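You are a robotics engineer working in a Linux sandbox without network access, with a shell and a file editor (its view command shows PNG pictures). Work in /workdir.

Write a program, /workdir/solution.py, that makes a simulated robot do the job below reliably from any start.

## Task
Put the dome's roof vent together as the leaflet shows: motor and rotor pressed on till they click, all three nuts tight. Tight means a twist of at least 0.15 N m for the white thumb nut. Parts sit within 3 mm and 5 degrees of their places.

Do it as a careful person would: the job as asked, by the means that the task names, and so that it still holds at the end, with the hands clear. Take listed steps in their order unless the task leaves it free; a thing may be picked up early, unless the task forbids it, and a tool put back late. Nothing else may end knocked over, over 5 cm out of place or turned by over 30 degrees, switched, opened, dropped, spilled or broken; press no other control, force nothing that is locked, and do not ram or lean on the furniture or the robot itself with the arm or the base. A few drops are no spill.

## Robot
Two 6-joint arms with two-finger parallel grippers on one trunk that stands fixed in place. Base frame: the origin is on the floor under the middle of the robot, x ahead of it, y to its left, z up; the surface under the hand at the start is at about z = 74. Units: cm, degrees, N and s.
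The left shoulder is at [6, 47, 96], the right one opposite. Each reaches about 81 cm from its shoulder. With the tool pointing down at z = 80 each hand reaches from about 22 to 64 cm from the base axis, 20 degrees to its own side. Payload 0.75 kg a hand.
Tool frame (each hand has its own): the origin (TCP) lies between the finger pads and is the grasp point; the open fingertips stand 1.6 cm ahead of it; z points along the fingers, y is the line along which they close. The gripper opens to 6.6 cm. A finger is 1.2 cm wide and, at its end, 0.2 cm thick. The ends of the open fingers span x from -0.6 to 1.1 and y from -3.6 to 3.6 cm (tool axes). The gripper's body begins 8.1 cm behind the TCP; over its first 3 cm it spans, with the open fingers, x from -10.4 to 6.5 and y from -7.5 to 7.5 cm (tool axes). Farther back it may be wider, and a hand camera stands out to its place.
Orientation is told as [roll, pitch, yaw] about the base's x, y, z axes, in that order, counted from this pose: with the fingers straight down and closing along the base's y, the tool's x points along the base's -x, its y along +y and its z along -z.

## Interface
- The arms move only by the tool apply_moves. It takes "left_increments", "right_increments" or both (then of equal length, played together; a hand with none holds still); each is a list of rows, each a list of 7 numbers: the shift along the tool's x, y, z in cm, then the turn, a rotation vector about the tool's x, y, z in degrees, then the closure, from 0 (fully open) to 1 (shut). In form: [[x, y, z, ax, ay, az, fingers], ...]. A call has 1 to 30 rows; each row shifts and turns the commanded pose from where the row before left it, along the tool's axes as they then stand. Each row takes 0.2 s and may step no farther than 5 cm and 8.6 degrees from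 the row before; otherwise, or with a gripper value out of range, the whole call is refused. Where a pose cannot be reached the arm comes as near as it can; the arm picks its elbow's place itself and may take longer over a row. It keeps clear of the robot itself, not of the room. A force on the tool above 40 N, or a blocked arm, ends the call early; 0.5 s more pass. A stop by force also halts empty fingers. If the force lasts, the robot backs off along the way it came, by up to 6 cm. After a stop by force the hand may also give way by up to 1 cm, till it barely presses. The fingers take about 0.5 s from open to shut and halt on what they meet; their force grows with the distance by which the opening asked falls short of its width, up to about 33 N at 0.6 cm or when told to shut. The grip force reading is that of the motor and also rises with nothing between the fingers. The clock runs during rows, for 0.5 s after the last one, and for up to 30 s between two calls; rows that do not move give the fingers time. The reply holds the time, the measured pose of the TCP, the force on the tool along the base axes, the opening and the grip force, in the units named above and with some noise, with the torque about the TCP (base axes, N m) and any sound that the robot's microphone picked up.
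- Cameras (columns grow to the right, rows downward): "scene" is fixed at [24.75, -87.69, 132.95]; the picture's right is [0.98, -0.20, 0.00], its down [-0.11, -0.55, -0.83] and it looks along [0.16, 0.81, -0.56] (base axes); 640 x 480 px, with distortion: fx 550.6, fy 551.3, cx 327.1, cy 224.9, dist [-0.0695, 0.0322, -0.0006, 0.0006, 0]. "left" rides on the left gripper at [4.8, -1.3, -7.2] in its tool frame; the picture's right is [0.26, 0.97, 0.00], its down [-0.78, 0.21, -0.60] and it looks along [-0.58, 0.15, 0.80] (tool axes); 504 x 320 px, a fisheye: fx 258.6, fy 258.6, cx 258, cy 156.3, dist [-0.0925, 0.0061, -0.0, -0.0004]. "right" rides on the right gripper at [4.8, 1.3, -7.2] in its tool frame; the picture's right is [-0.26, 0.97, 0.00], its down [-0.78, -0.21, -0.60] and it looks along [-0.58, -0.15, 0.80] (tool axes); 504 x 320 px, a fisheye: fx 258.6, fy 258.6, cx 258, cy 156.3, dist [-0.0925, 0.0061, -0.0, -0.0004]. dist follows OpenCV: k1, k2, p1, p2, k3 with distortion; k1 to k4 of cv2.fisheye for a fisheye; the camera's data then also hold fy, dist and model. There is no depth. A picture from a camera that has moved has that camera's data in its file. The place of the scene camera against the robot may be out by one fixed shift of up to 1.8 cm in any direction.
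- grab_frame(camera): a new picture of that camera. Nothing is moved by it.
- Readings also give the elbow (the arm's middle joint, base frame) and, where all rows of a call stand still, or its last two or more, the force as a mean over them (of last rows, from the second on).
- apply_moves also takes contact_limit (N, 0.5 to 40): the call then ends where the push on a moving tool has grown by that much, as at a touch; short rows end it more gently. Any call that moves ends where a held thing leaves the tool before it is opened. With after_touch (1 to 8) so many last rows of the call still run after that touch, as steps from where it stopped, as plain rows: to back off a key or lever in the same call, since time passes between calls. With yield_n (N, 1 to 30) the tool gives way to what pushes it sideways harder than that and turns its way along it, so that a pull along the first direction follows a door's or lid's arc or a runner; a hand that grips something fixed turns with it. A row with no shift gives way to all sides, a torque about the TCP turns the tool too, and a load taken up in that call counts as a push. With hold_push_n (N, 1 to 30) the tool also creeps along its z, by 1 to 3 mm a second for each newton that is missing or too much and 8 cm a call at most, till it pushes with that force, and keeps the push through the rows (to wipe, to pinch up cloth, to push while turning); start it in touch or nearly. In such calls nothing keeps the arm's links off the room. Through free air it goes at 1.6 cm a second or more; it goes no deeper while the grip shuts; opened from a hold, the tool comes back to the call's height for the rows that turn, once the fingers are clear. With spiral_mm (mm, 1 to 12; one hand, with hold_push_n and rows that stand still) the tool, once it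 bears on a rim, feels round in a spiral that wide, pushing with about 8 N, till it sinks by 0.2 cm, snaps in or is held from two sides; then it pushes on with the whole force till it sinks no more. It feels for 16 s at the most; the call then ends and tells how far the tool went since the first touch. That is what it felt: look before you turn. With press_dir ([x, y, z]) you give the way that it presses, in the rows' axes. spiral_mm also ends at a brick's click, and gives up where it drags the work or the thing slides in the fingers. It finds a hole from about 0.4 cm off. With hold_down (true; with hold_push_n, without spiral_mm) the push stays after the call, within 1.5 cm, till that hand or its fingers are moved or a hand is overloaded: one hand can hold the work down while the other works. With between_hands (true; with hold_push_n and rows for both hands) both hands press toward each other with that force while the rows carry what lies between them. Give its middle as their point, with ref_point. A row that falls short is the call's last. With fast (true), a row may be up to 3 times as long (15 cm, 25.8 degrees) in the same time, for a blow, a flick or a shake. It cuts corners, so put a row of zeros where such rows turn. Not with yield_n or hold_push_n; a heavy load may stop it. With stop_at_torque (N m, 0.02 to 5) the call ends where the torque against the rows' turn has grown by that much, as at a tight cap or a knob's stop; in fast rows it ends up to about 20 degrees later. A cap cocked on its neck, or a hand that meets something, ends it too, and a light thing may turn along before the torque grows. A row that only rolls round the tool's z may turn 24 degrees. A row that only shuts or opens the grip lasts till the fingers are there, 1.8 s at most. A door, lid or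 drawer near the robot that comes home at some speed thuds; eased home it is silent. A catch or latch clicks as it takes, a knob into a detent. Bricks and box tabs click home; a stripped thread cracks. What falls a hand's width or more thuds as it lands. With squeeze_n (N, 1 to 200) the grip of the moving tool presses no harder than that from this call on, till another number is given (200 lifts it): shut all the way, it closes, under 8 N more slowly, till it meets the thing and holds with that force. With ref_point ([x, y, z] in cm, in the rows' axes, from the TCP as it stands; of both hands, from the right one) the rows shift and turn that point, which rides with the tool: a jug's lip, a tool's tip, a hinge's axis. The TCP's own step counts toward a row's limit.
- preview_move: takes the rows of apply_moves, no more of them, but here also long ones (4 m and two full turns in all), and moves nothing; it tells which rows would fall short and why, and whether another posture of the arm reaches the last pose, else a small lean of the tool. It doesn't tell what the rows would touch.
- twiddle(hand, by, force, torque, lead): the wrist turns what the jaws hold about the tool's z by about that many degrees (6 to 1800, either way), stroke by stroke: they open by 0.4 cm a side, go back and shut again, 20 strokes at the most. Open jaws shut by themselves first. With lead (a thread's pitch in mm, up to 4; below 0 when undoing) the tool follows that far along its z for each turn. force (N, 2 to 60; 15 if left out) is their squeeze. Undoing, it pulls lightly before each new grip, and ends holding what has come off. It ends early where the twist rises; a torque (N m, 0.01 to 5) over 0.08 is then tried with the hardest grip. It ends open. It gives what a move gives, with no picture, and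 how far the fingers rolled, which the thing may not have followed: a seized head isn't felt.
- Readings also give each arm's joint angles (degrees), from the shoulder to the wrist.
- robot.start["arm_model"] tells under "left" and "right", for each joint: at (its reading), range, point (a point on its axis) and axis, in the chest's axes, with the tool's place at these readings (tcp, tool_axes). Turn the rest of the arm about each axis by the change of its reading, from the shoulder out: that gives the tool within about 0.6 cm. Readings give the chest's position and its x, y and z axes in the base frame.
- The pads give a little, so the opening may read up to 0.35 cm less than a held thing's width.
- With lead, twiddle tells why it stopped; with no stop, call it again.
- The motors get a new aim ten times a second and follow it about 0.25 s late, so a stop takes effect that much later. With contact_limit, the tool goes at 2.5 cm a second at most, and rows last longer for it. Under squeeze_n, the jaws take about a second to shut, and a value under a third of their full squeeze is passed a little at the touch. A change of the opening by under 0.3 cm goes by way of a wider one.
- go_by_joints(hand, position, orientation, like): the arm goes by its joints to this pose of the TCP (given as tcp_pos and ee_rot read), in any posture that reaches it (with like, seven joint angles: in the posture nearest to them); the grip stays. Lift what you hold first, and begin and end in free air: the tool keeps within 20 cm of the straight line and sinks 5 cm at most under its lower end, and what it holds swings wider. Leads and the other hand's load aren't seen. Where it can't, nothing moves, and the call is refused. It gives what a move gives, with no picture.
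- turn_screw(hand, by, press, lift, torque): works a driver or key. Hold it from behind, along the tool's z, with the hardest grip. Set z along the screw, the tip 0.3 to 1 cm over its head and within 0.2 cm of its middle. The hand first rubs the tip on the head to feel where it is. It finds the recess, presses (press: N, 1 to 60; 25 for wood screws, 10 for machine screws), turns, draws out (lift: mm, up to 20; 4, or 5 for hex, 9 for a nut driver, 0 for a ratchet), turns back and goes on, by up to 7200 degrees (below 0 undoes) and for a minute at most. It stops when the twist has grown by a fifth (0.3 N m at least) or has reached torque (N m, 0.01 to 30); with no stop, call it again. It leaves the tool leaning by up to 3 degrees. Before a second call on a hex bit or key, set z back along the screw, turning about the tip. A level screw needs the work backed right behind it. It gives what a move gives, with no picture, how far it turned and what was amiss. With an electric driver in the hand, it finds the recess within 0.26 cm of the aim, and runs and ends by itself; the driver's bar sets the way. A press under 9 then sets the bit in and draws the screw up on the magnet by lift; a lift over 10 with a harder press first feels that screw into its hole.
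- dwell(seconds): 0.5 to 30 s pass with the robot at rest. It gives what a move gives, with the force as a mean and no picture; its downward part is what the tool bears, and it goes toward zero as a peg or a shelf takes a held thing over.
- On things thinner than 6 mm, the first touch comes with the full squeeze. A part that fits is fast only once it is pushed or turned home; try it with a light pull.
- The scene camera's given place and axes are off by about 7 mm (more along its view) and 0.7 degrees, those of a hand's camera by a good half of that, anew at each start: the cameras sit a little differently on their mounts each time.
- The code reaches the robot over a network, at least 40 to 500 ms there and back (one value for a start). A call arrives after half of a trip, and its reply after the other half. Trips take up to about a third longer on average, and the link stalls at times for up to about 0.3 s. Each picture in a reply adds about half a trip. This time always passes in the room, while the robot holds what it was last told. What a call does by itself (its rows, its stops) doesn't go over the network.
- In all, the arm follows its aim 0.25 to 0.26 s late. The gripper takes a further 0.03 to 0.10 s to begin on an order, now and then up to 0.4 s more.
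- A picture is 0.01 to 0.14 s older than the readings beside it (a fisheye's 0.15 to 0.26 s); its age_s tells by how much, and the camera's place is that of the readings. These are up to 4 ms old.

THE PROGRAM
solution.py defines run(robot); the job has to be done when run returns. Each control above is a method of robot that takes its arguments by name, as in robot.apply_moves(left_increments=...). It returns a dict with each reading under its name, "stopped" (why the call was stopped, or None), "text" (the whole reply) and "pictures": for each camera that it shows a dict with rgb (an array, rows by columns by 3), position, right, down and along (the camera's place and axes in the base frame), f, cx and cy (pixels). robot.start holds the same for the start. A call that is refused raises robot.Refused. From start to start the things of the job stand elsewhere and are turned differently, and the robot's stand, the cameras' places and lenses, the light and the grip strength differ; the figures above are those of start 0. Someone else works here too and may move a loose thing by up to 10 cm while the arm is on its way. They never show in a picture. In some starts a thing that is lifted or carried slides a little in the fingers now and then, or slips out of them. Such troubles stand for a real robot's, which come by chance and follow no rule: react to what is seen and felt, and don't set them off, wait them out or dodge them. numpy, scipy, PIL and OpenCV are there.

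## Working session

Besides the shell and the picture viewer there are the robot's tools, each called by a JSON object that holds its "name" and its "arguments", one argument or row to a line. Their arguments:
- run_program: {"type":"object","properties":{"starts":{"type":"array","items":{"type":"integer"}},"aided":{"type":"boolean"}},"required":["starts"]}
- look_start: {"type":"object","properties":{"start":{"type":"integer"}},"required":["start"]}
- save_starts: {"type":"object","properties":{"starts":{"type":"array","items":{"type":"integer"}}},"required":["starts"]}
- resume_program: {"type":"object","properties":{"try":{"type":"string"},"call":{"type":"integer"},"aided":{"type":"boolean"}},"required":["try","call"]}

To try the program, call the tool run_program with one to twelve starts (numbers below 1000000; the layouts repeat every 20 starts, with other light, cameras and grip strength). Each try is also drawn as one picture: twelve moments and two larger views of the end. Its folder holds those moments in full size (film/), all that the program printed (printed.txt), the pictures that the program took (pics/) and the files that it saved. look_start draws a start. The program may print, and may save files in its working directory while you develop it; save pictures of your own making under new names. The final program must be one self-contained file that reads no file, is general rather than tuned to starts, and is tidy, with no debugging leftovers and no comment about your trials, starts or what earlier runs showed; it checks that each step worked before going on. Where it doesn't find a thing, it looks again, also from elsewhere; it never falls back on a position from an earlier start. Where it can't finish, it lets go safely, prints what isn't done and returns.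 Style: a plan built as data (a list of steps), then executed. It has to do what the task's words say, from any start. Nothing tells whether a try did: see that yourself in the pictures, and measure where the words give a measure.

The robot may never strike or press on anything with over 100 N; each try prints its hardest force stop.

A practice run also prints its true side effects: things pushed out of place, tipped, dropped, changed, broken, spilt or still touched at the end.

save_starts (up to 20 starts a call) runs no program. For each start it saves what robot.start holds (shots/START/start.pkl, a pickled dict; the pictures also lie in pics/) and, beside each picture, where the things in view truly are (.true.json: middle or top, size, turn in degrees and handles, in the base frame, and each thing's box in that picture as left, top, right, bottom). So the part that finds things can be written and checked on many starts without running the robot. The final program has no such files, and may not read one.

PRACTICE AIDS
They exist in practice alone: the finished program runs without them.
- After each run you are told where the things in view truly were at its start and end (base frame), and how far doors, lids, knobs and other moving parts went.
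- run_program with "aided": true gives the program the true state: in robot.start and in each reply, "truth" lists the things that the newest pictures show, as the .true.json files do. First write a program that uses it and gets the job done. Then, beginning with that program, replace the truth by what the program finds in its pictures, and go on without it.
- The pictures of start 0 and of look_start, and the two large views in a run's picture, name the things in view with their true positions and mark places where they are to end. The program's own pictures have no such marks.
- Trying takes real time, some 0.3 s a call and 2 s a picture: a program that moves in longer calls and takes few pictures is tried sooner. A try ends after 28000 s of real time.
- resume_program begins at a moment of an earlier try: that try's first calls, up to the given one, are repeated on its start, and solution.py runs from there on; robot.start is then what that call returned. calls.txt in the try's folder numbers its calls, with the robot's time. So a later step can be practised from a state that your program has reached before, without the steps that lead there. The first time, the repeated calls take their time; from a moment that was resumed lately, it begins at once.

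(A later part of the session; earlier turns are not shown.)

{"name": "run_program", "arguments": {
  "starts": [140,141,142,143,144,145,146,147,148,149,150,151],
  "aided": true
}}

```text
start 140: the program ran to its end; ended at 418 s after 328 calls; force stops 0; side effects: wv nut is still touched; picture: runs/041_start140/film.png
truly, at the start (base frame, cm): vent housing middle [48.2, -14.2, 77.8], turned -90.0 degrees; insect screen middle [51.8, -35.2, 75.4], turned -86.0 degrees; solar hood middle [50.7, 5.8, 75.0], turned -90.0 degrees; fan motor middle [29.8, -17.8, 75.7], turned -105.0 degrees; fan rotor middle [36.7, -31.1, 75.0], turned -90.0 degrees; white thumb nut middle [29.5, 3.2, 74.8], turned -123.0 degrees; white thumb nut middle [28.7, -9.0, 74.8], turned -67.0 degrees; white thumb nut middle [34.9, -5.3, 74.8], turned -82.0 degrees; green mosaic pane middle [54.7, -52.9, 79.4], turned 0.0 degrees; vent leaflet middle [72.0, -31.2, 87.3], turned -90.0 degrees; yellow mosaic pane middle [54.7, -56.5, 79.4], turned 0.0 degrees; brass post middle [40.7, -59.2, 79.8], turned -90.0 degrees; brass post middle [35.7, -59.2, 79.8], turned -90.0 degrees; purple mosaic pane middle [54.7, -60.1, 79.4], turned 0.0 degrees; brass post middle [40.7, -64.2, 79.8], turned -90.0 degrees; brass post middle [35.7, -64.2, 79.8], turned -90.0 degrees
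truly, at the end (base frame, cm): vent housing middle [48.6, -13.9, 77.8], turned -92.0 degrees; insect screen middle [48.7, -13.9, 78.8], turned -71.0 degrees; solar hood middle [48.6, -13.9, 81.2], turned -92.0 degrees; white thumb nut middle [45.0, -19.7, 82.0], turned 102.0 degrees; white thumb nut middle [33.3, -17.8, 75.2], turned -101.0 degrees; white thumb nut middle [38.1, -9.9, 74.8], turned -88.0 degrees; vent leaflet middle [72.0, -31.2, 87.3], turned -90.0 degrees; green mosaic pane middle [54.7, -52.9, 79.4], turned 0.0 degrees; yellow mosaic pane middle [54.7, -56.5, 79.4], turned 0.0 degrees; brass post middle [40.7, -59.2, 79.8], turned -90.0 degrees; brass post middle [35.7, -59.2, 79.8], turned -90.0 degrees; purple mosaic pane middle [54.7, -60.1, 79.4], turned 0.0 degrees; dome door middle [33.8, 69.4, 100.2], turned to 0.0 degrees (shut 0.0, open 95.0); pane holder middle [54.7, -61.7, 74.9], turned -90.0 degrees; brass post middle [40.7, -64.2, 79.8], turned -90.0 degrees
truly, parts that move: dome door turns from 0 (shut) to 95 (open) degrees: 0 at the start, 0 to 0 on the way, 0 at the end
start the first nut: the nut left the fingers
The vent is put together.
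 real 766 cpu 44

start 141: the program ran to its end; ended at 484 s after 385 calls; force stops 0; side effects: wv nut is still touched; picture: runs/041_start141/film.png
truly, at the start (base frame, cm): vent housing middle [48.2, -14.2, 77.8], turned -90.0 degrees; insect screen middle [49.8, -37.2, 75.4], turned -58.0 degrees; solar hood middle [50.7, 5.8, 75.0], turned -90.0 degrees; fan motor middle [30.2, -18.9, 75.7], turned -105.0 degrees; fan rotor middle [34.1, -29.2, 75.0], turned -83.0 degrees; white thumb nut middle [27.8, -2.6, 74.8], turned -61.0 degrees; white thumb nut middle [28.6, -9.8, 74.8], turned -63.0 degrees; white thumb nut middle [36.7, -2.0, 74.8], turned -111.0 degrees; brass post middle [35.7, -59.2, 79.8], turned -90.0 degrees; green mosaic pane middle [54.7, -52.9, 79.4], turned 0.0 degrees; vent leaflet middle [72.0, -31.2, 87.3], turned -90.0 degrees; brass post middle [40.7, -59.2, 79.8], turned -90.0 degrees; yellow mosaic pane middle [54.7, -56.5, 79.4], turned 0.0 degrees
truly, at the end (base frame, cm): vent housing middle [49.4, -11.6, 77.8], turned -71.0 degrees; insect screen middle [49.4, -11.5, 78.8], turned -33.0 degrees; solar hood middle [49.4, -11.5, 81.2], turned -71.0 degrees; white thumb nut middle [39.5, -11.3, 74.9], turned -31.0 degrees; white thumb nut middle [41.7, -6.2, 75.2], turned -43.0 degrees; white thumb nut middle [48.1, -18.3, 82.0], turned 127.0 degrees; vent leaflet middle [72.0, -31.2, 87.3], turned -90.0 degrees; green mosaic pane middle [54.7, -52.9, 79.4], turned 0.0 degrees; yellow mosaic pane middle [54.7, -56.5, 79.4], turned 0.0 degrees; brass post middle [40.7, -59.2, 79.8], turned -90.0 degrees; purple mosaic pane middle [54.7, -60.1, 79.4], turned 0.0 degrees; dome door middle [33.8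, 69.4, 100.2], turned to 0.0 degrees (shut 0.0, open 95.0); brass post middle [35.7, -59.2, 79.8], turned -90.0 degrees; pane holder middle [54.7, -61.7, 74.9], turned -90.0 degrees
truly, parts that move: dome door turns from 0 (shut) to 95 (open) degrees: 0 at the start, 0 to 0 on the way, 0 at the end
start the first nut: the nut left the fingers
The vent is put together.
 real 888 cpu 43

start 142: the program ran to its end; ended at 354 s after 277 calls; force stops 0; side effects: none; picture: runs/041_start142/film.png
truly, at the start (base frame, cm): vent housing middle [47.8, -12.7, 77.8], turned -93.0 degrees; insect screen middle [52.7, -32.2, 75.4], turned -90.0 degrees; solar hood middle [50.7, 5.8, 75.0], turned -90.0 degrees; fan motor middle [28.5, -20.3, 75.7], turned -94.0 degrees; fan rotor middle [39.4, -36.2, 75.0], turned -76.0 degrees; white thumb nut middle [35.6, 9.3, 74.8], turned -68.0 degrees; white thumb nut middle [30.3, 2.8, 74.8], turned -95.0 degrees; white thumb nut middle [31.7, -6.0, 74.8], turned -105.0 degrees; brass post middle [35.7, -59.2, 79.8], turned -90.0 degrees; brass post middle [40.7, -59.2, 79.8], turned -90.0 degrees; green mosaic pane middle [54.7, -52.9, 79.4], turned 0.0 degrees
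truly, at the end (base frame, cm): vent housing middle [48.0, -12.6, 77.8], turned -93.0 degrees; insect screen middle [48.0, -12.6, 78.8], turned -88.0 degrees; solar hood middle [48.1, -12.6, 81.2], turned -93.0 degrees; white thumb nut middle [41.8, -6.6, 75.4], turned 146.0 degrees; white thumb nut middle [41.0, -13.3, 81.5], turned -112.0 degrees; white thumb nut middle [39.3, -11.1, 75.3], turned -139.0 degrees; vent leaflet middle [72.0, -31.2, 87.3], turned -90.0 degrees; green mosaic pane middle [54.7, -52.9, 79.4], turned 0.0 degrees; brass post middle [35.7, -59.2, 79.8], turned -90.0 degrees; brass post middle [40.7, -59.2, 79.8], turned -90.0 degrees; yellow mosaic pane middle [54.7, -56.5, 79.4], turned 0.0 degrees; dome door middle [33.8, 69.4, 100.2], turned to 0.0 degrees (shut 0.0, open 95.0); purple mosaic pane middle [54.7, -60.1, 79.4], turned 0.0 degrees; brass post middle [35.7, -64.2, 79.8], turned -90.0 degrees; brass post middle [40.7, -64.2, 79.8], turned -90.0 degrees; post holder middle [38.2, -64.2, 74.9], turned -90.0 degrees
truly, parts that move: dome door turns from 0 (shut) to 95 (open) degrees: 0 at the start, 0 to 0 on the way, 0 at the end
During handling of the above exception, another exception occurred:
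RuntimeError: end
 real 664 cpu 33

start 143: the program ran to its end; ended at 371 s after 316 calls; force stops 0; side effects: none; picture: runs/041_start143/film.png
truly, at the start (base frame, cm): vent housing middle [48.2, -14.2, 77.8], turned -90.0 degrees; insect screen middle [49.8, -35.3, 75.4], turned -97.0 degrees; solar hood middle [50.7, 5.8, 75.0], turned -90.0 degrees; fan motor middle [28.9, -12.6, 75.7], turned -125.0 degrees; fan rotor middle [35.0, -31.6, 75.0], turned -82.0 degrees; white thumb nut middle [33.3, 9.0, 74.8], turned -103.0 degrees; white thumb nut middle [28.3, -0.9, 74.8], turned -76.0 degrees; white thumb nut middle [35.1, -1.1, 74.8], turned -124.0 degrees; green mosaic pane middle [54.7, -52.9, 79.4], turned 0.0 degrees; vent leaflet middle [72.0, -31.2, 87.3], turned -90.0 degrees; yellow mosaic pane middle [54.7, -56.5, 79.4], turned 0.0 degrees; brass post middle [40.7, -59.2, 79.8], turned -90.0 degrees; purple mosaic pane middle [54.7, -60.1, 79.4], turned 0.0 degrees; brass post middle [35.7, -59.2, 79.8], turned -90.0 degrees; brass post middle [40.7, -64.2, 79.8], turned -90.0 degrees; purple mosaic pane middle [54.7, -63.7, 79.4], turned 0.0 degrees
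truly, at the end (base frame, cm): vent housing middle [48.2, -14.2, 77.8], turned -90.0 degrees; insect screen middle [48.3, -14.3, 78.8], turned -87.0 degrees; solar hood middle [48.2, -14.2, 81.2], turned -90.0 degrees; white thumb nut middle [41.2, -14.2, 81.5], turned -132.0 degrees; white thumb nut middle [41.6, -16.5, 81.5], turned -60.0 degrees; white thumb nut middle [43.9, -17.9, 81.5], turned -145.0 degrees; vent leaflet middle [72.0, -31.2, 87.3], turned -90.0 degrees; green mosaic pane middle [54.7, -52.9, 79.4], turned 0.0 degrees; brass post middle [40.7, -59.2, 79.8], turned -90.0 degrees; yellow mosaic pane middle [54.7, -56.5, 79.4], turned 0.0 degrees; dome door middle [33.8, 69.4, 100.2], turned to 0.0 degrees (shut 0.0, open 95.0); purple mosaic pane middle [54.7, -60.1, 79.4], turned 0.0 degrees; pane holder middle [54.7, -61.7, 74.9], turned -90.0 degrees
truly, parts that move: dome door turns from 0 (shut) to 95 (open) degrees: 0 at the start, 0 to 0 on the way, 0 at the end
During handling of the above exception, another exception occurred:
RuntimeError: end
 real 687 cpu 39

start 144: the program ran to its end; ended at 431 s after 324 calls; force stops 0; side effects: wv nut on the floor; wv nut is still touched; picture: runs/041_start144/film.png
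truly, at the start (base frame, cm): vent housing middle [48.2, -14.2, 77.8], turned -90.0 degrees; insect screen middle [52.7, -33.6, 75.4], turned -91.0 degrees; solar hood middle [50.7, 5.8, 75.0], turned -90.0 degrees; fan motor middle [28.0, -18.3, 75.7], turned -65.0 degrees; fan rotor middle [34.7, -35.8, 75.0], turned -119.0 degrees; white thumb nut middle [39.8, -1.0, 74.8], turned -95.0 degrees; white thumb nut middle [32.0, 1.0, 74.8], turned -80.0 degrees; white thumb nut middle [31.4, -5.7, 74.8], turned -67.0 degrees; green mosaic pane middle [54.7, -52.9, 79.4], turned 0.0 degrees; vent leaflet middle [72.0, -31.2, 87.3], turned -90.0 degrees; brass post middle [40.7, -59.2, 79.8], turned -90.0 degrees; brass post middle [35.7, -59.2, 79.8], turned -90.0 degrees; yellow mosaic pane middle [54.7, -56.5, 79.4], turned 0.0 degrees; purple mosaic pane middle [54.7, -60.1, 79.4], turned 0.0 degrees; brass post middle [40.7, -64.2, 79.8], turned -90.0 degrees; brass post middle [35.7, -64.2, 79.8], turned -90.0 degrees
truly, at the end (base frame, cm): vent housing middle [48.7, -13.9, 77.8], turned -91.0 degrees; insect screen middle [48.7, -13.9, 78.8], turned -82.0 degrees; solar hood middle [48.8, -13.9, 81.2], turned -91.0 degrees; white thumb nut middle [44.2, -15.6, 81.5], turned -167.0 degrees; white thumb nut middle [45.2, -19.7, 82.0], turned 121.0 degrees; white thumb nut middle [-16.2, -30.7, 1.2], turned -8.0 degrees; vent leaflet middle [72.0, -31.2, 87.3], turned -90.0 degrees; green mosaic pane middle [54.7, -52.9, 79.4], turned 0.0 degrees; yellow mosaic pane middle [54.7, -56.5, 79.4], turned 0.0 degrees; brass post middle [40.7, -59.2, 79.8], turned -90.0 degrees; brass post middle [35.7, -59.2, 79.8], turned -90.0 degrees; dome door middle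 [33.8, 69.4, 100.2], turned to 0.0 degrees (shut 0.0, open 95.0); purple mosaic pane middle [54.7, -60.1, 79.4], turned 0.0 degrees; pane holder middle [54.7, -61.7, 74.9], turned -90.0 degrees; brass post middle [40.7, -64.2, 79.8], turned -90.0 degrees
truly, parts that move: dome door turns from 0 (shut) to 95 (open) degrees: 0 at the start, 0 to 0 on the way, 0 at the end
start the first nut: the nut left the fingers
The vent is put together.
 real 801 cpu 34

start 145: the program ran to its end; ended at 348 s after 223 calls; force stops 0; side effects: none; picture: runs/041_start145/film.png
truly, at the start (base frame, cm): vent housing middle [48.2, -14.2, 77.8], turned -90.0 degrees; insect screen middle [49.5, -37.4, 75.4], turned -85.0 degrees; solar hood middle [50.7, 5.8, 75.0], turned -90.0 degrees; fan motor middle [32.5, -20.8, 75.7], turned -87.0 degrees; fan rotor middle [36.7, -31.1, 75.0], turned -90.0 degrees; white thumb nut middle [34.9, 10.4, 74.8], turned -89.0 degrees; white thumb nut middle [33.9, 1.8, 74.8], turned -63.0 degrees; white thumb nut middle [36.0, -4.2, 74.8], turned -86.0 degrees; brass post middle [35.7, -59.2, 79.8], turned -90.0 degrees; vent leaflet middle [72.0, -31.2, 87.3], turned -90.0 degrees; green mosaic pane middle [54.7, -52.9, 79.4], turned 0.0 degrees; brass post middle [40.7, -59.2, 79.8], turned -90.0 degrees
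truly, at the end (base frame, cm): vent housing middle [48.3, -14.1, 77.8], turned -90.0 degrees; insect screen middle [48.2, -14.2, 78.8], turned -71.0 degrees; solar hood middle [51.5, -0.9, 76.7], turned -92.0 degrees; fan motor middle [48.3, -14.1, 76.5], turned -109.0 degrees; fan rotor middle [48.3, -14.0, 78.3], turned -95.0 degrees; white thumb nut middle [34.9, 10.4, 74.8], turned -89.0 degrees; white thumb nut middle [33.9, 1.8, 74.8], turned -63.0 degrees; white thumb nut middle [36.0, -4.2, 74.8], turned -86.0 degrees; vent leaflet middle [72.0, -31.2, 87.3], turned -90.0 degrees; green mosaic pane middle [54.7, -52.9, 79.4], turned 0.0 degrees; brass post middle [35.7, -59.2, 79.8], turned -90.0 degrees; brass post middle [40.7, -59.2, 79.8], turned -90.0 degrees; yellow mosaic pane middle [54.7, -56.5, 79.4], turned 0.0 degrees; purple mosaic pane middle [54.7, -60.1, 79.4], turned 0.0 degrees; brass post middle [35.7, -64.2, 79.8], turned -90.0 degrees; brass post middle [40.7, -64.2, 79.8], turned -90.0 degrees
truly, parts that move: dome door turns from 0 (shut) to 95 (open) degrees: 0 at the start, 0 to 0 on the way, 0 at the end
During handling of the above exception, another exception occurred:
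RuntimeError: end
 real 636 cpu 34

start 146: the program ran to its end; ended at 330 s after 206 calls; force stops 0; side effects: none; picture: runs/041_start146/film.png
truly, at the start (base frame, cm): vent housing middle [47.9, -13.3, 77.8], turned -91.0 degrees; insect screen middle [52.5, -34.7, 75.4], turned -96.0 degrees; solar hood middle [50.7, 5.8, 75.0], turned -90.0 degrees; fan motor middle [32.5, -20.1, 75.7], turned -115.0 degrees; fan rotor middle [34.2, -33.6, 75.0], turned -87.0 degrees; white thumb nut middle [36.2, 9.0, 74.8], turned -73.0 degrees; white thumb nut middle [32.0, 1.5, 74.8], turned -118.0 degrees; white thumb nut middle [28.9, -16.0, 74.8], turned -94.0 degrees; green mosaic pane middle [54.7, -52.9, 79.4], turned 0.0 degrees; vent leaflet middle [72.0, -31.2, 87.3], turned -90.0 degrees; brass post middle [40.7, -59.2, 79.8], turned -90.0 degrees; yellow mosaic pane middle [54.7, -56.5, 79.4], turned 0.0 degrees; brass post middle [35.7, -59.2, 79.8], turned -90.0 degrees; purple mosaic pane middle [54.7, -60.1, 79.4], turned 0.0 degrees; brass post middle [40.7, -64.2, 79.8], turned -90.0 degrees; brass post middle [35.7, -64.2, 79.8], turned -90.0 degrees
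truly, at the end (base frame, cm): vent housing middle [47.8, -13.4, 77.8], turned -91.0 degrees; insect screen middle [52.5, -34.7, 75.4], turned -96.0 degrees; solar hood middle [50.7, 5.8, 75.0], turned -90.0 degrees; fan motor middle [47.8, -13.4, 76.5], turned -129.0 degrees; fan rotor middle [34.2, -27.4, 75.0], turned -86.0 degrees; white thumb nut middle [36.2, 9.0, 74.8], turned -73.0 degrees; white thumb nut middle [32.0, 1.5, 74.8], turned -118.0 degrees; white thumb nut middle [28.9, -16.0, 74.8], turned -94.0 degrees; brass post middle [40.7, -59.2, 79.8], turned -90.0 degrees; green mosaic pane middle [54.7, -52.9, 79.4], turned 0.0 degrees; yellow mosaic pane middle [54.7, -56.5, 79.4], turned 0.0 degrees; vent leaflet middle [72.0, -31.2, 87.3], turned -90.0 degrees; post holder middle [38.2, -64.2, 74.9], turned -90.0 degrees; purple mosaic pane middle [54.7, -60.1, 79.4], turned 0.0 degrees; pane holder middle [54.7, -61.7, 74.9], turned -90.0 degrees; purple mosaic pane middle [54.7, -63.7, 79.4], turned 0.0 degrees
truly, parts that move: dome door turns from 0 (shut) to 95 (open) degrees: 0 at the start, 0 to 0 on the way, 0 at the end
press the rotor onto the shaft till it clicks: the fingers did not close on the rotor
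Not done: press the rotor onto the shaft till it clicks; set the screen on its ledge; set the hood on the studs; start the first n
 real 535 cpu 30

start 147: the program ran to its end; ended at 351 s after 308 calls; force stops 0; side effects: wv nut on the floor; picture: runs/041_start147/film.png
truly, at the start (base frame, cm): vent housing middle [48.2, -14.2, 77.8], turned -90.0 degrees; insect screen middle [52.5, -35.7, 75.4], turned -91.0 degrees; solar hood middle [50.7, 5.8, 75.0], turned -90.0 degrees; fan motor middle [28.9, -11.8, 75.7], turned -88.0 degrees; fan rotor middle [35.0, -28.8, 75.0], turned -82.0 degrees; white thumb nut middle [35.0, 8.1, 74.8], turned -96.0 degrees; white thumb nut middle [30.4, 0.0, 74.8], turned -90.0 degrees; white thumb nut middle [37.0, -1.9, 74.8], turned -81.0 degrees; green mosaic pane middle [54.7, -52.9, 79.4], turned 0.0 degrees; vent leaflet middle [72.0, -31.2, 87.3], turned -90.0 degrees; brass post middle [40.7, -59.2, 79.8], turned -90.0 degrees; brass post middle [35.7, -59.2, 79.8], turned -90.0 degrees; yellow mosaic pane middle [54.7, -56.5, 79.4], turned 0.0 degrees; purple mosaic pane middle [54.7, -60.1, 79.4], turned 0.0 degrees; brass post middle [40.7, -64.2, 79.8], turned -90.0 degrees; brass post middle [35.7, -64.2, 79.8], turned -90.0 degrees
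truly, at the end (base frame, cm): vent housing middle [48.2, -14.2, 77.8], turned -90.0 degrees; insect screen middle [48.3, -14.2, 78.8], turned -74.0 degrees; solar hood middle [48.4, -14.2, 81.2], turned -90.0 degrees; white thumb nut middle [36.0, -0.6, 74.9], turned 43.0 degrees; white thumb nut middle [41.8, -12.7, 81.5], turned -94.0 degrees; vent leaflet middle [72.0, -31.2, 87.3], turned -90.0 degrees; green mosaic pane middle [54.7, -52.9, 79.4], turned 0.0 degrees; brass post middle [35.7, -59.2, 79.8], turned -90.0 degrees; brass post middle [40.7, -59.2, 79.8], turned -90.0 degrees; yellow mosaic pane middle [54.7, -56.5, 79.4], turned 0.0 degrees; dome door middle [33.8, 69.4, 100.2], turned to 0.0 degrees (shut 0.0, open 95.0); purple mosaic pane middle [54.7, -60.1, 79.4], turned 0.0 degrees; brass post middle [35.7, -64.2, 79.8], turned -90.0 degrees; brass post middle [40.7, -64.2, 79.8], turned -90.0 degrees; post holder middle [38.2, -64.2, 74.9], turned -90.0 degrees; pane holder middle [54.7, -61.7, 74.9], turned -90.0 degrees
truly, parts that move: dome door turns from 0 (shut) to 95 (open) degrees: 0 at the start, 0 to 0 on the way, 0 at the end
During handling of the above exception, another exception occurred:
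RuntimeError: end
 real 696 cpu 40

start 148: the program ran to its end; ended at 1016 s after 719 calls; force stops 0; side effects: none; picture: runs/041_start148/film.png
truly, at the start (base frame, cm): vent housing middle [47.9, -13.0, 77.8], turned -86.0 degrees; insect screen middle [50.3, -36.7, 75.4], turned -94.0 degrees; solar hood middle [50.7, 5.8, 75.0], turned -90.0 degrees; fan motor middle [28.2, -17.8, 75.7], turned -121.0 degrees; fan rotor middle [34.0, -28.4, 75.0], turned -79.0 degrees; white thumb nut middle [37.3, 13.5, 74.8], turned -113.0 degrees; white thumb nut middle [31.2, 1.3, 74.8], turned -75.0 degrees; white thumb nut middle [28.6, -6.3, 74.8], turned -116.0 degrees; green mosaic pane middle [54.7, -52.9, 79.4], turned 0.0 degrees; brass post middle [40.7, -59.2, 79.8], turned -90.0 degrees; brass post middle [35.7, -59.2, 79.8], turned -90.0 degrees; vent leaflet middle [72.0, -31.2, 87.3], turned -90.0 degrees; yellow mosaic pane middle [54.7, -56.5, 79.4], turned 0.0 degrees; brass post middle [40.7, -64.2, 79.8], turned -90.0 degrees; brass post middle [35.7, -64.2, 79.8], turned -90.0 degrees; purple mosaic pane middle [54.7, -60.1, 79.4], turned 0.0 degrees
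truly, at the end (base frame, cm): vent housing middle [48.0, -13.0, 77.8], turned -86.0 degrees; insect screen middle [48.1, -13.0, 78.8], turned -70.0 degrees; solar hood middle [48.1, -13.1, 81.2], turned -86.0 degrees; white thumb nut middle [36.3, -13.2, 75.2], turned -20.0 degrees; white thumb nut middle [38.6, -3.8, 74.9], turned 75.0 degrees; white thumb nut middle [29.8, -10.1, 75.1], turned -123.0 degrees; dome door middle [33.8, 69.4, 100.2], turned to 0.0 degrees (shut 0.0, open 95.0)
truly, parts that move: dome door turns from 0 (shut) to 95 (open) degrees: 0 at the start, 0 to 0 on the way, 0 at the end
start the first nut: the nut was not where it had been seen
Not done: start the first nut; tighten the first nut; start the second nut; tighten the second nut; start the third nut; tighten t
 real 1492 cpu 135

start 149: the program ran to its end; ended at 165 s after 151 calls; force stops 0; side effects: wv housing is still touched; picture: runs/041_start149/film.png
truly, at the start (base frame, cm): vent housing middle [48.2, -14.2, 77.8], turned -90.0 degrees; insect screen middle [52.6, -33.4, 75.4], turned -84.0 degrees; solar hood middle [50.7, 5.8, 75.0], turned -90.0 degrees; fan motor middle [32.3, -21.3, 75.7], turned -112.0 degrees; fan rotor middle [37.7, -36.7, 75.0], turned -100.0 degrees; white thumb nut middle [36.8, 11.3, 74.8], turned -59.0 degrees; white thumb nut middle [32.9, 0.6, 74.8], turned -68.0 degrees; white thumb nut middle [28.4, -12.2, 74.8], turned -85.0 degrees; brass post middle [40.7, -59.2, 79.8], turned -90.0 degrees; green mosaic pane middle [54.7, -52.9, 79.4], turned 0.0 degrees; brass post middle [35.7, -59.2, 79.8], turned -90.0 degrees; yellow mosaic pane middle [54.7, -56.5, 79.4], turned 0.0 degrees; brass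 post middle [40.7, -64.2, 79.8], turned -90.0 degrees; brass post middle [35.7, -64.2, 79.8], turned -90.0 degrees; purple mosaic pane middle [54.7, -60.1, 79.4], turned 0.0 degrees; vent leaflet middle [72.0, -31.2, 87.3], turned -90.0 degrees
truly, at the end (base frame, cm): vent housing middle [47.6, -13.5, 77.8], turned -91.0 degrees; insect screen middle [52.6, -33.4, 75.4], turned -84.0 degrees; solar hood middle [50.7, 5.8, 75.0], turned -90.0 degrees; fan motor middle [34.5, -17.9, 75.7], turned -126.0 degrees; fan rotor middle [37.7, -36.7, 75.0], turned -100.0 degrees; white thumb nut middle [36.8, 11.3, 74.8], turned -59.0 degrees; white thumb nut middle [32.9, 0.6, 74.8], turned -68.0 degrees; white thumb nut middle [28.4, -12.2, 74.8], turned -85.0 degrees; vent leaflet middle [72.0, -31.2, 87.3], turned -90.0 degrees; green mosaic pane middle [54.7, -52.9, 79.4], turned 0.0 degrees; dome door middle [33.8, 69.4, 100.2], turned to 0.0 degrees (shut 0.0, open 95.0); yellow mosaic pane middle [54.7, -56.5, 79.4], turned 0.0 degrees
truly, parts that move: dome door turns from 0 (shut) to 95 (open) degrees: 0 at the start, 0 to 0 on the way, 0 at the end
press the motor into its cup till it clicks: the fingers did not close on the motor
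Not done: press the motor into its cup till it clicks; press the rotor onto the shaft till it clicks; set the screen on its ledge;
 real 360 cpu 21

start 150: the program ran to its end; ended at 483 s after 307 calls; force stops 2, the hardest at 50 N; side effects: wv hood is still touched; wv hood does not stay where it was left; picture: runs/041_start150/film.png
truly, at the start (base frame, cm): vent housing middle [47.7, -12.8, 77.8], turned -88.0 degrees; insect screen middle [52.6, -35.5, 75.4], turned -77.0 degrees; solar hood middle [50.7, 5.8, 75.0], turned -90.0 degrees; fan motor middle [30.0, -20.4, 75.7], turned -117.0 degrees; fan rotor middle [35.2, -30.3, 75.0], turned -114.0 degrees; white thumb nut middle [29.6, 6.0, 74.8], turned -89.0 degrees; white thumb nut middle [34.3, 0.5, 74.8], turned -82.0 degrees; white thumb nut middle [31.7, -6.9, 74.8], turned -71.0 degrees; green mosaic pane middle [54.7, -52.9, 79.4], turned 0.0 degrees; vent leaflet middle [72.0, -31.2, 87.3], turned -90.0 degrees; brass post middle [40.7, -59.2, 79.8], turned -90.0 degrees; brass post middle [35.7, -59.2, 79.8], turned -90.0 degrees; yellow mosaic pane middle [54.7, -56.5, 79.4], turned 0.0 degrees; purple mosaic pane middle [54.7, -60.1, 79.4], turned 0.0 degrees; brass post middle [40.7, -64.2, 79.8], turned -90.0 degrees; brass post middle [35.7, -64.2, 79.8], turned -90.0 degrees
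truly, at the end (base frame, cm): vent housing middle [47.9, -12.7, 77.8], turned -87.0 degrees; insect screen middle [48.0, -12.7, 78.8], turned -63.0 degrees; solar hood middle [46.8, -12.9, 83.9], turned -84.0 degrees; fan rotor middle [48.0, -12.7, 78.3], turned -115.0 degrees; white thumb nut middle [38.8, -10.0, 75.1], turned -107.0 degrees; white thumb nut middle [39.5, -1.3, 75.2], turned 37.0 degrees; white thumb nut middle [38.5, -13.1, 74.8], turned -68.0 degrees; vent leaflet middle [72.0, -31.2, 87.3], turned -90.0 degrees; dome door middle [33.8, 69.4, 100.2], turned to 0.0 degrees (shut 0.0, open 95.0); green mosaic pane middle [54.7, -52.9, 79.4], turned 0.0 degrees
truly, parts that move: dome door turns from 0 (shut) to 95 (open) degrees: 0 at the start, 0 to 0 on the way, 0 at the end
start the first nut: the right hand was stopped (stopped in row 7 (right hand): the force on the tool passed its limit at 50 N (th
Not done: start the first nut; tighten the first nut; start the second nut; tighten the second nut; start the third nut; tighten t
 real 795 cpu 32

start 151: the program ran to its end; ended at 204 s after 141 calls; force stops 0; side effects: none; picture: runs/041_start151/film.png
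truly, at the start (base frame, cm): vent housing middle [49.2, -13.1, 77.8], turned -90.0 degrees; insect screen middle [50.4, -36.2, 75.4], turned -82.0 degrees; solar hood middle [50.7, 5.8, 75.0], turned -90.0 degrees; fan motor middle [29.4, -21.7, 75.7], turned -56.0 degrees; fan rotor middle [34.0, -30.4, 75.0], turned -87.0 degrees; white thumb nut middle [32.7, 9.7, 74.8], turned -98.0 degrees; white thumb nut middle [28.4, 0.5, 74.8], turned -92.0 degrees; white thumb nut middle [38.4, -2.9, 74.8], turned -113.0 degrees; green mosaic pane middle [54.7, -52.9, 79.4], turned 0.0 degrees; yellow mosaic pane middle [54.7, -56.5, 79.4], turned 0.0 degrees; brass post middle [40.7, -59.2, 79.8], turned -90.0 degrees; vent leaflet middle [72.0, -31.2, 87.3], turned -90.0 degrees; brass post middle [35.7, -59.2, 79.8], turned -90.0 degrees; purple mosaic pane middle [54.7, -60.1, 79.4], turned 0.0 degrees; brass post middle [40.7, -64.2, 79.8], turned -90.0 degrees; purple mosaic pane middle [54.7, -63.7, 79.4], turned 0.0 degrees
truly, at the end (base frame, cm): vent housing middle [49.2, -13.1, 77.8], turned -90.0 degrees; insect screen middle [50.4, -36.2, 75.4], turned -82.0 degrees; solar hood middle [50.7, 5.8, 75.0], turned -90.0 degrees; fan motor middle [49.2, -13.1, 76.5], turned -72.0 degrees; fan rotor middle [47.3, -14.6, 79.6], turned -106.0 degrees; white thumb nut middle [32.7, 9.7, 74.8], turned -98.0 degrees; white thumb nut middle [28.4, 0.5, 74.8], turned -92.0 degrees; white thumb nut middle [38.4, -2.9, 74.8], turned -113.0 degrees; vent leaflet middle [72.0, -31.2, 87.3], turned -90.0 degrees; green mosaic pane middle [54.7, -52.9, 79.4], turned 0.0 degrees; brass post middle [40.7, -59.2, 79.8], turned -90.0 degrees; brass post middle [35.7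, -59.2, 79.8], turned -90.0 degrees; yellow mosaic pane middle [54.7, -56.5, 79.4], turned 0.0 degrees; purple mosaic pane middle [54.7, -60.1, 79.4], turned 0.0 degrees; dome door middle [33.8, 69.4, 100.2], turned to 0.0 degrees (shut 0.0, open 95.0); brass post middle [40.7, -64.2, 79.8], turned -90.0 degrees
truly, parts that move: dome door turns from 0 (shut) to 95 (open) degrees: 0 at the start, 0 to 0 on the way, 0 at the end
During handling of the above exception, another exception occurred:
RuntimeError: end
 real 409 cpu 33
```

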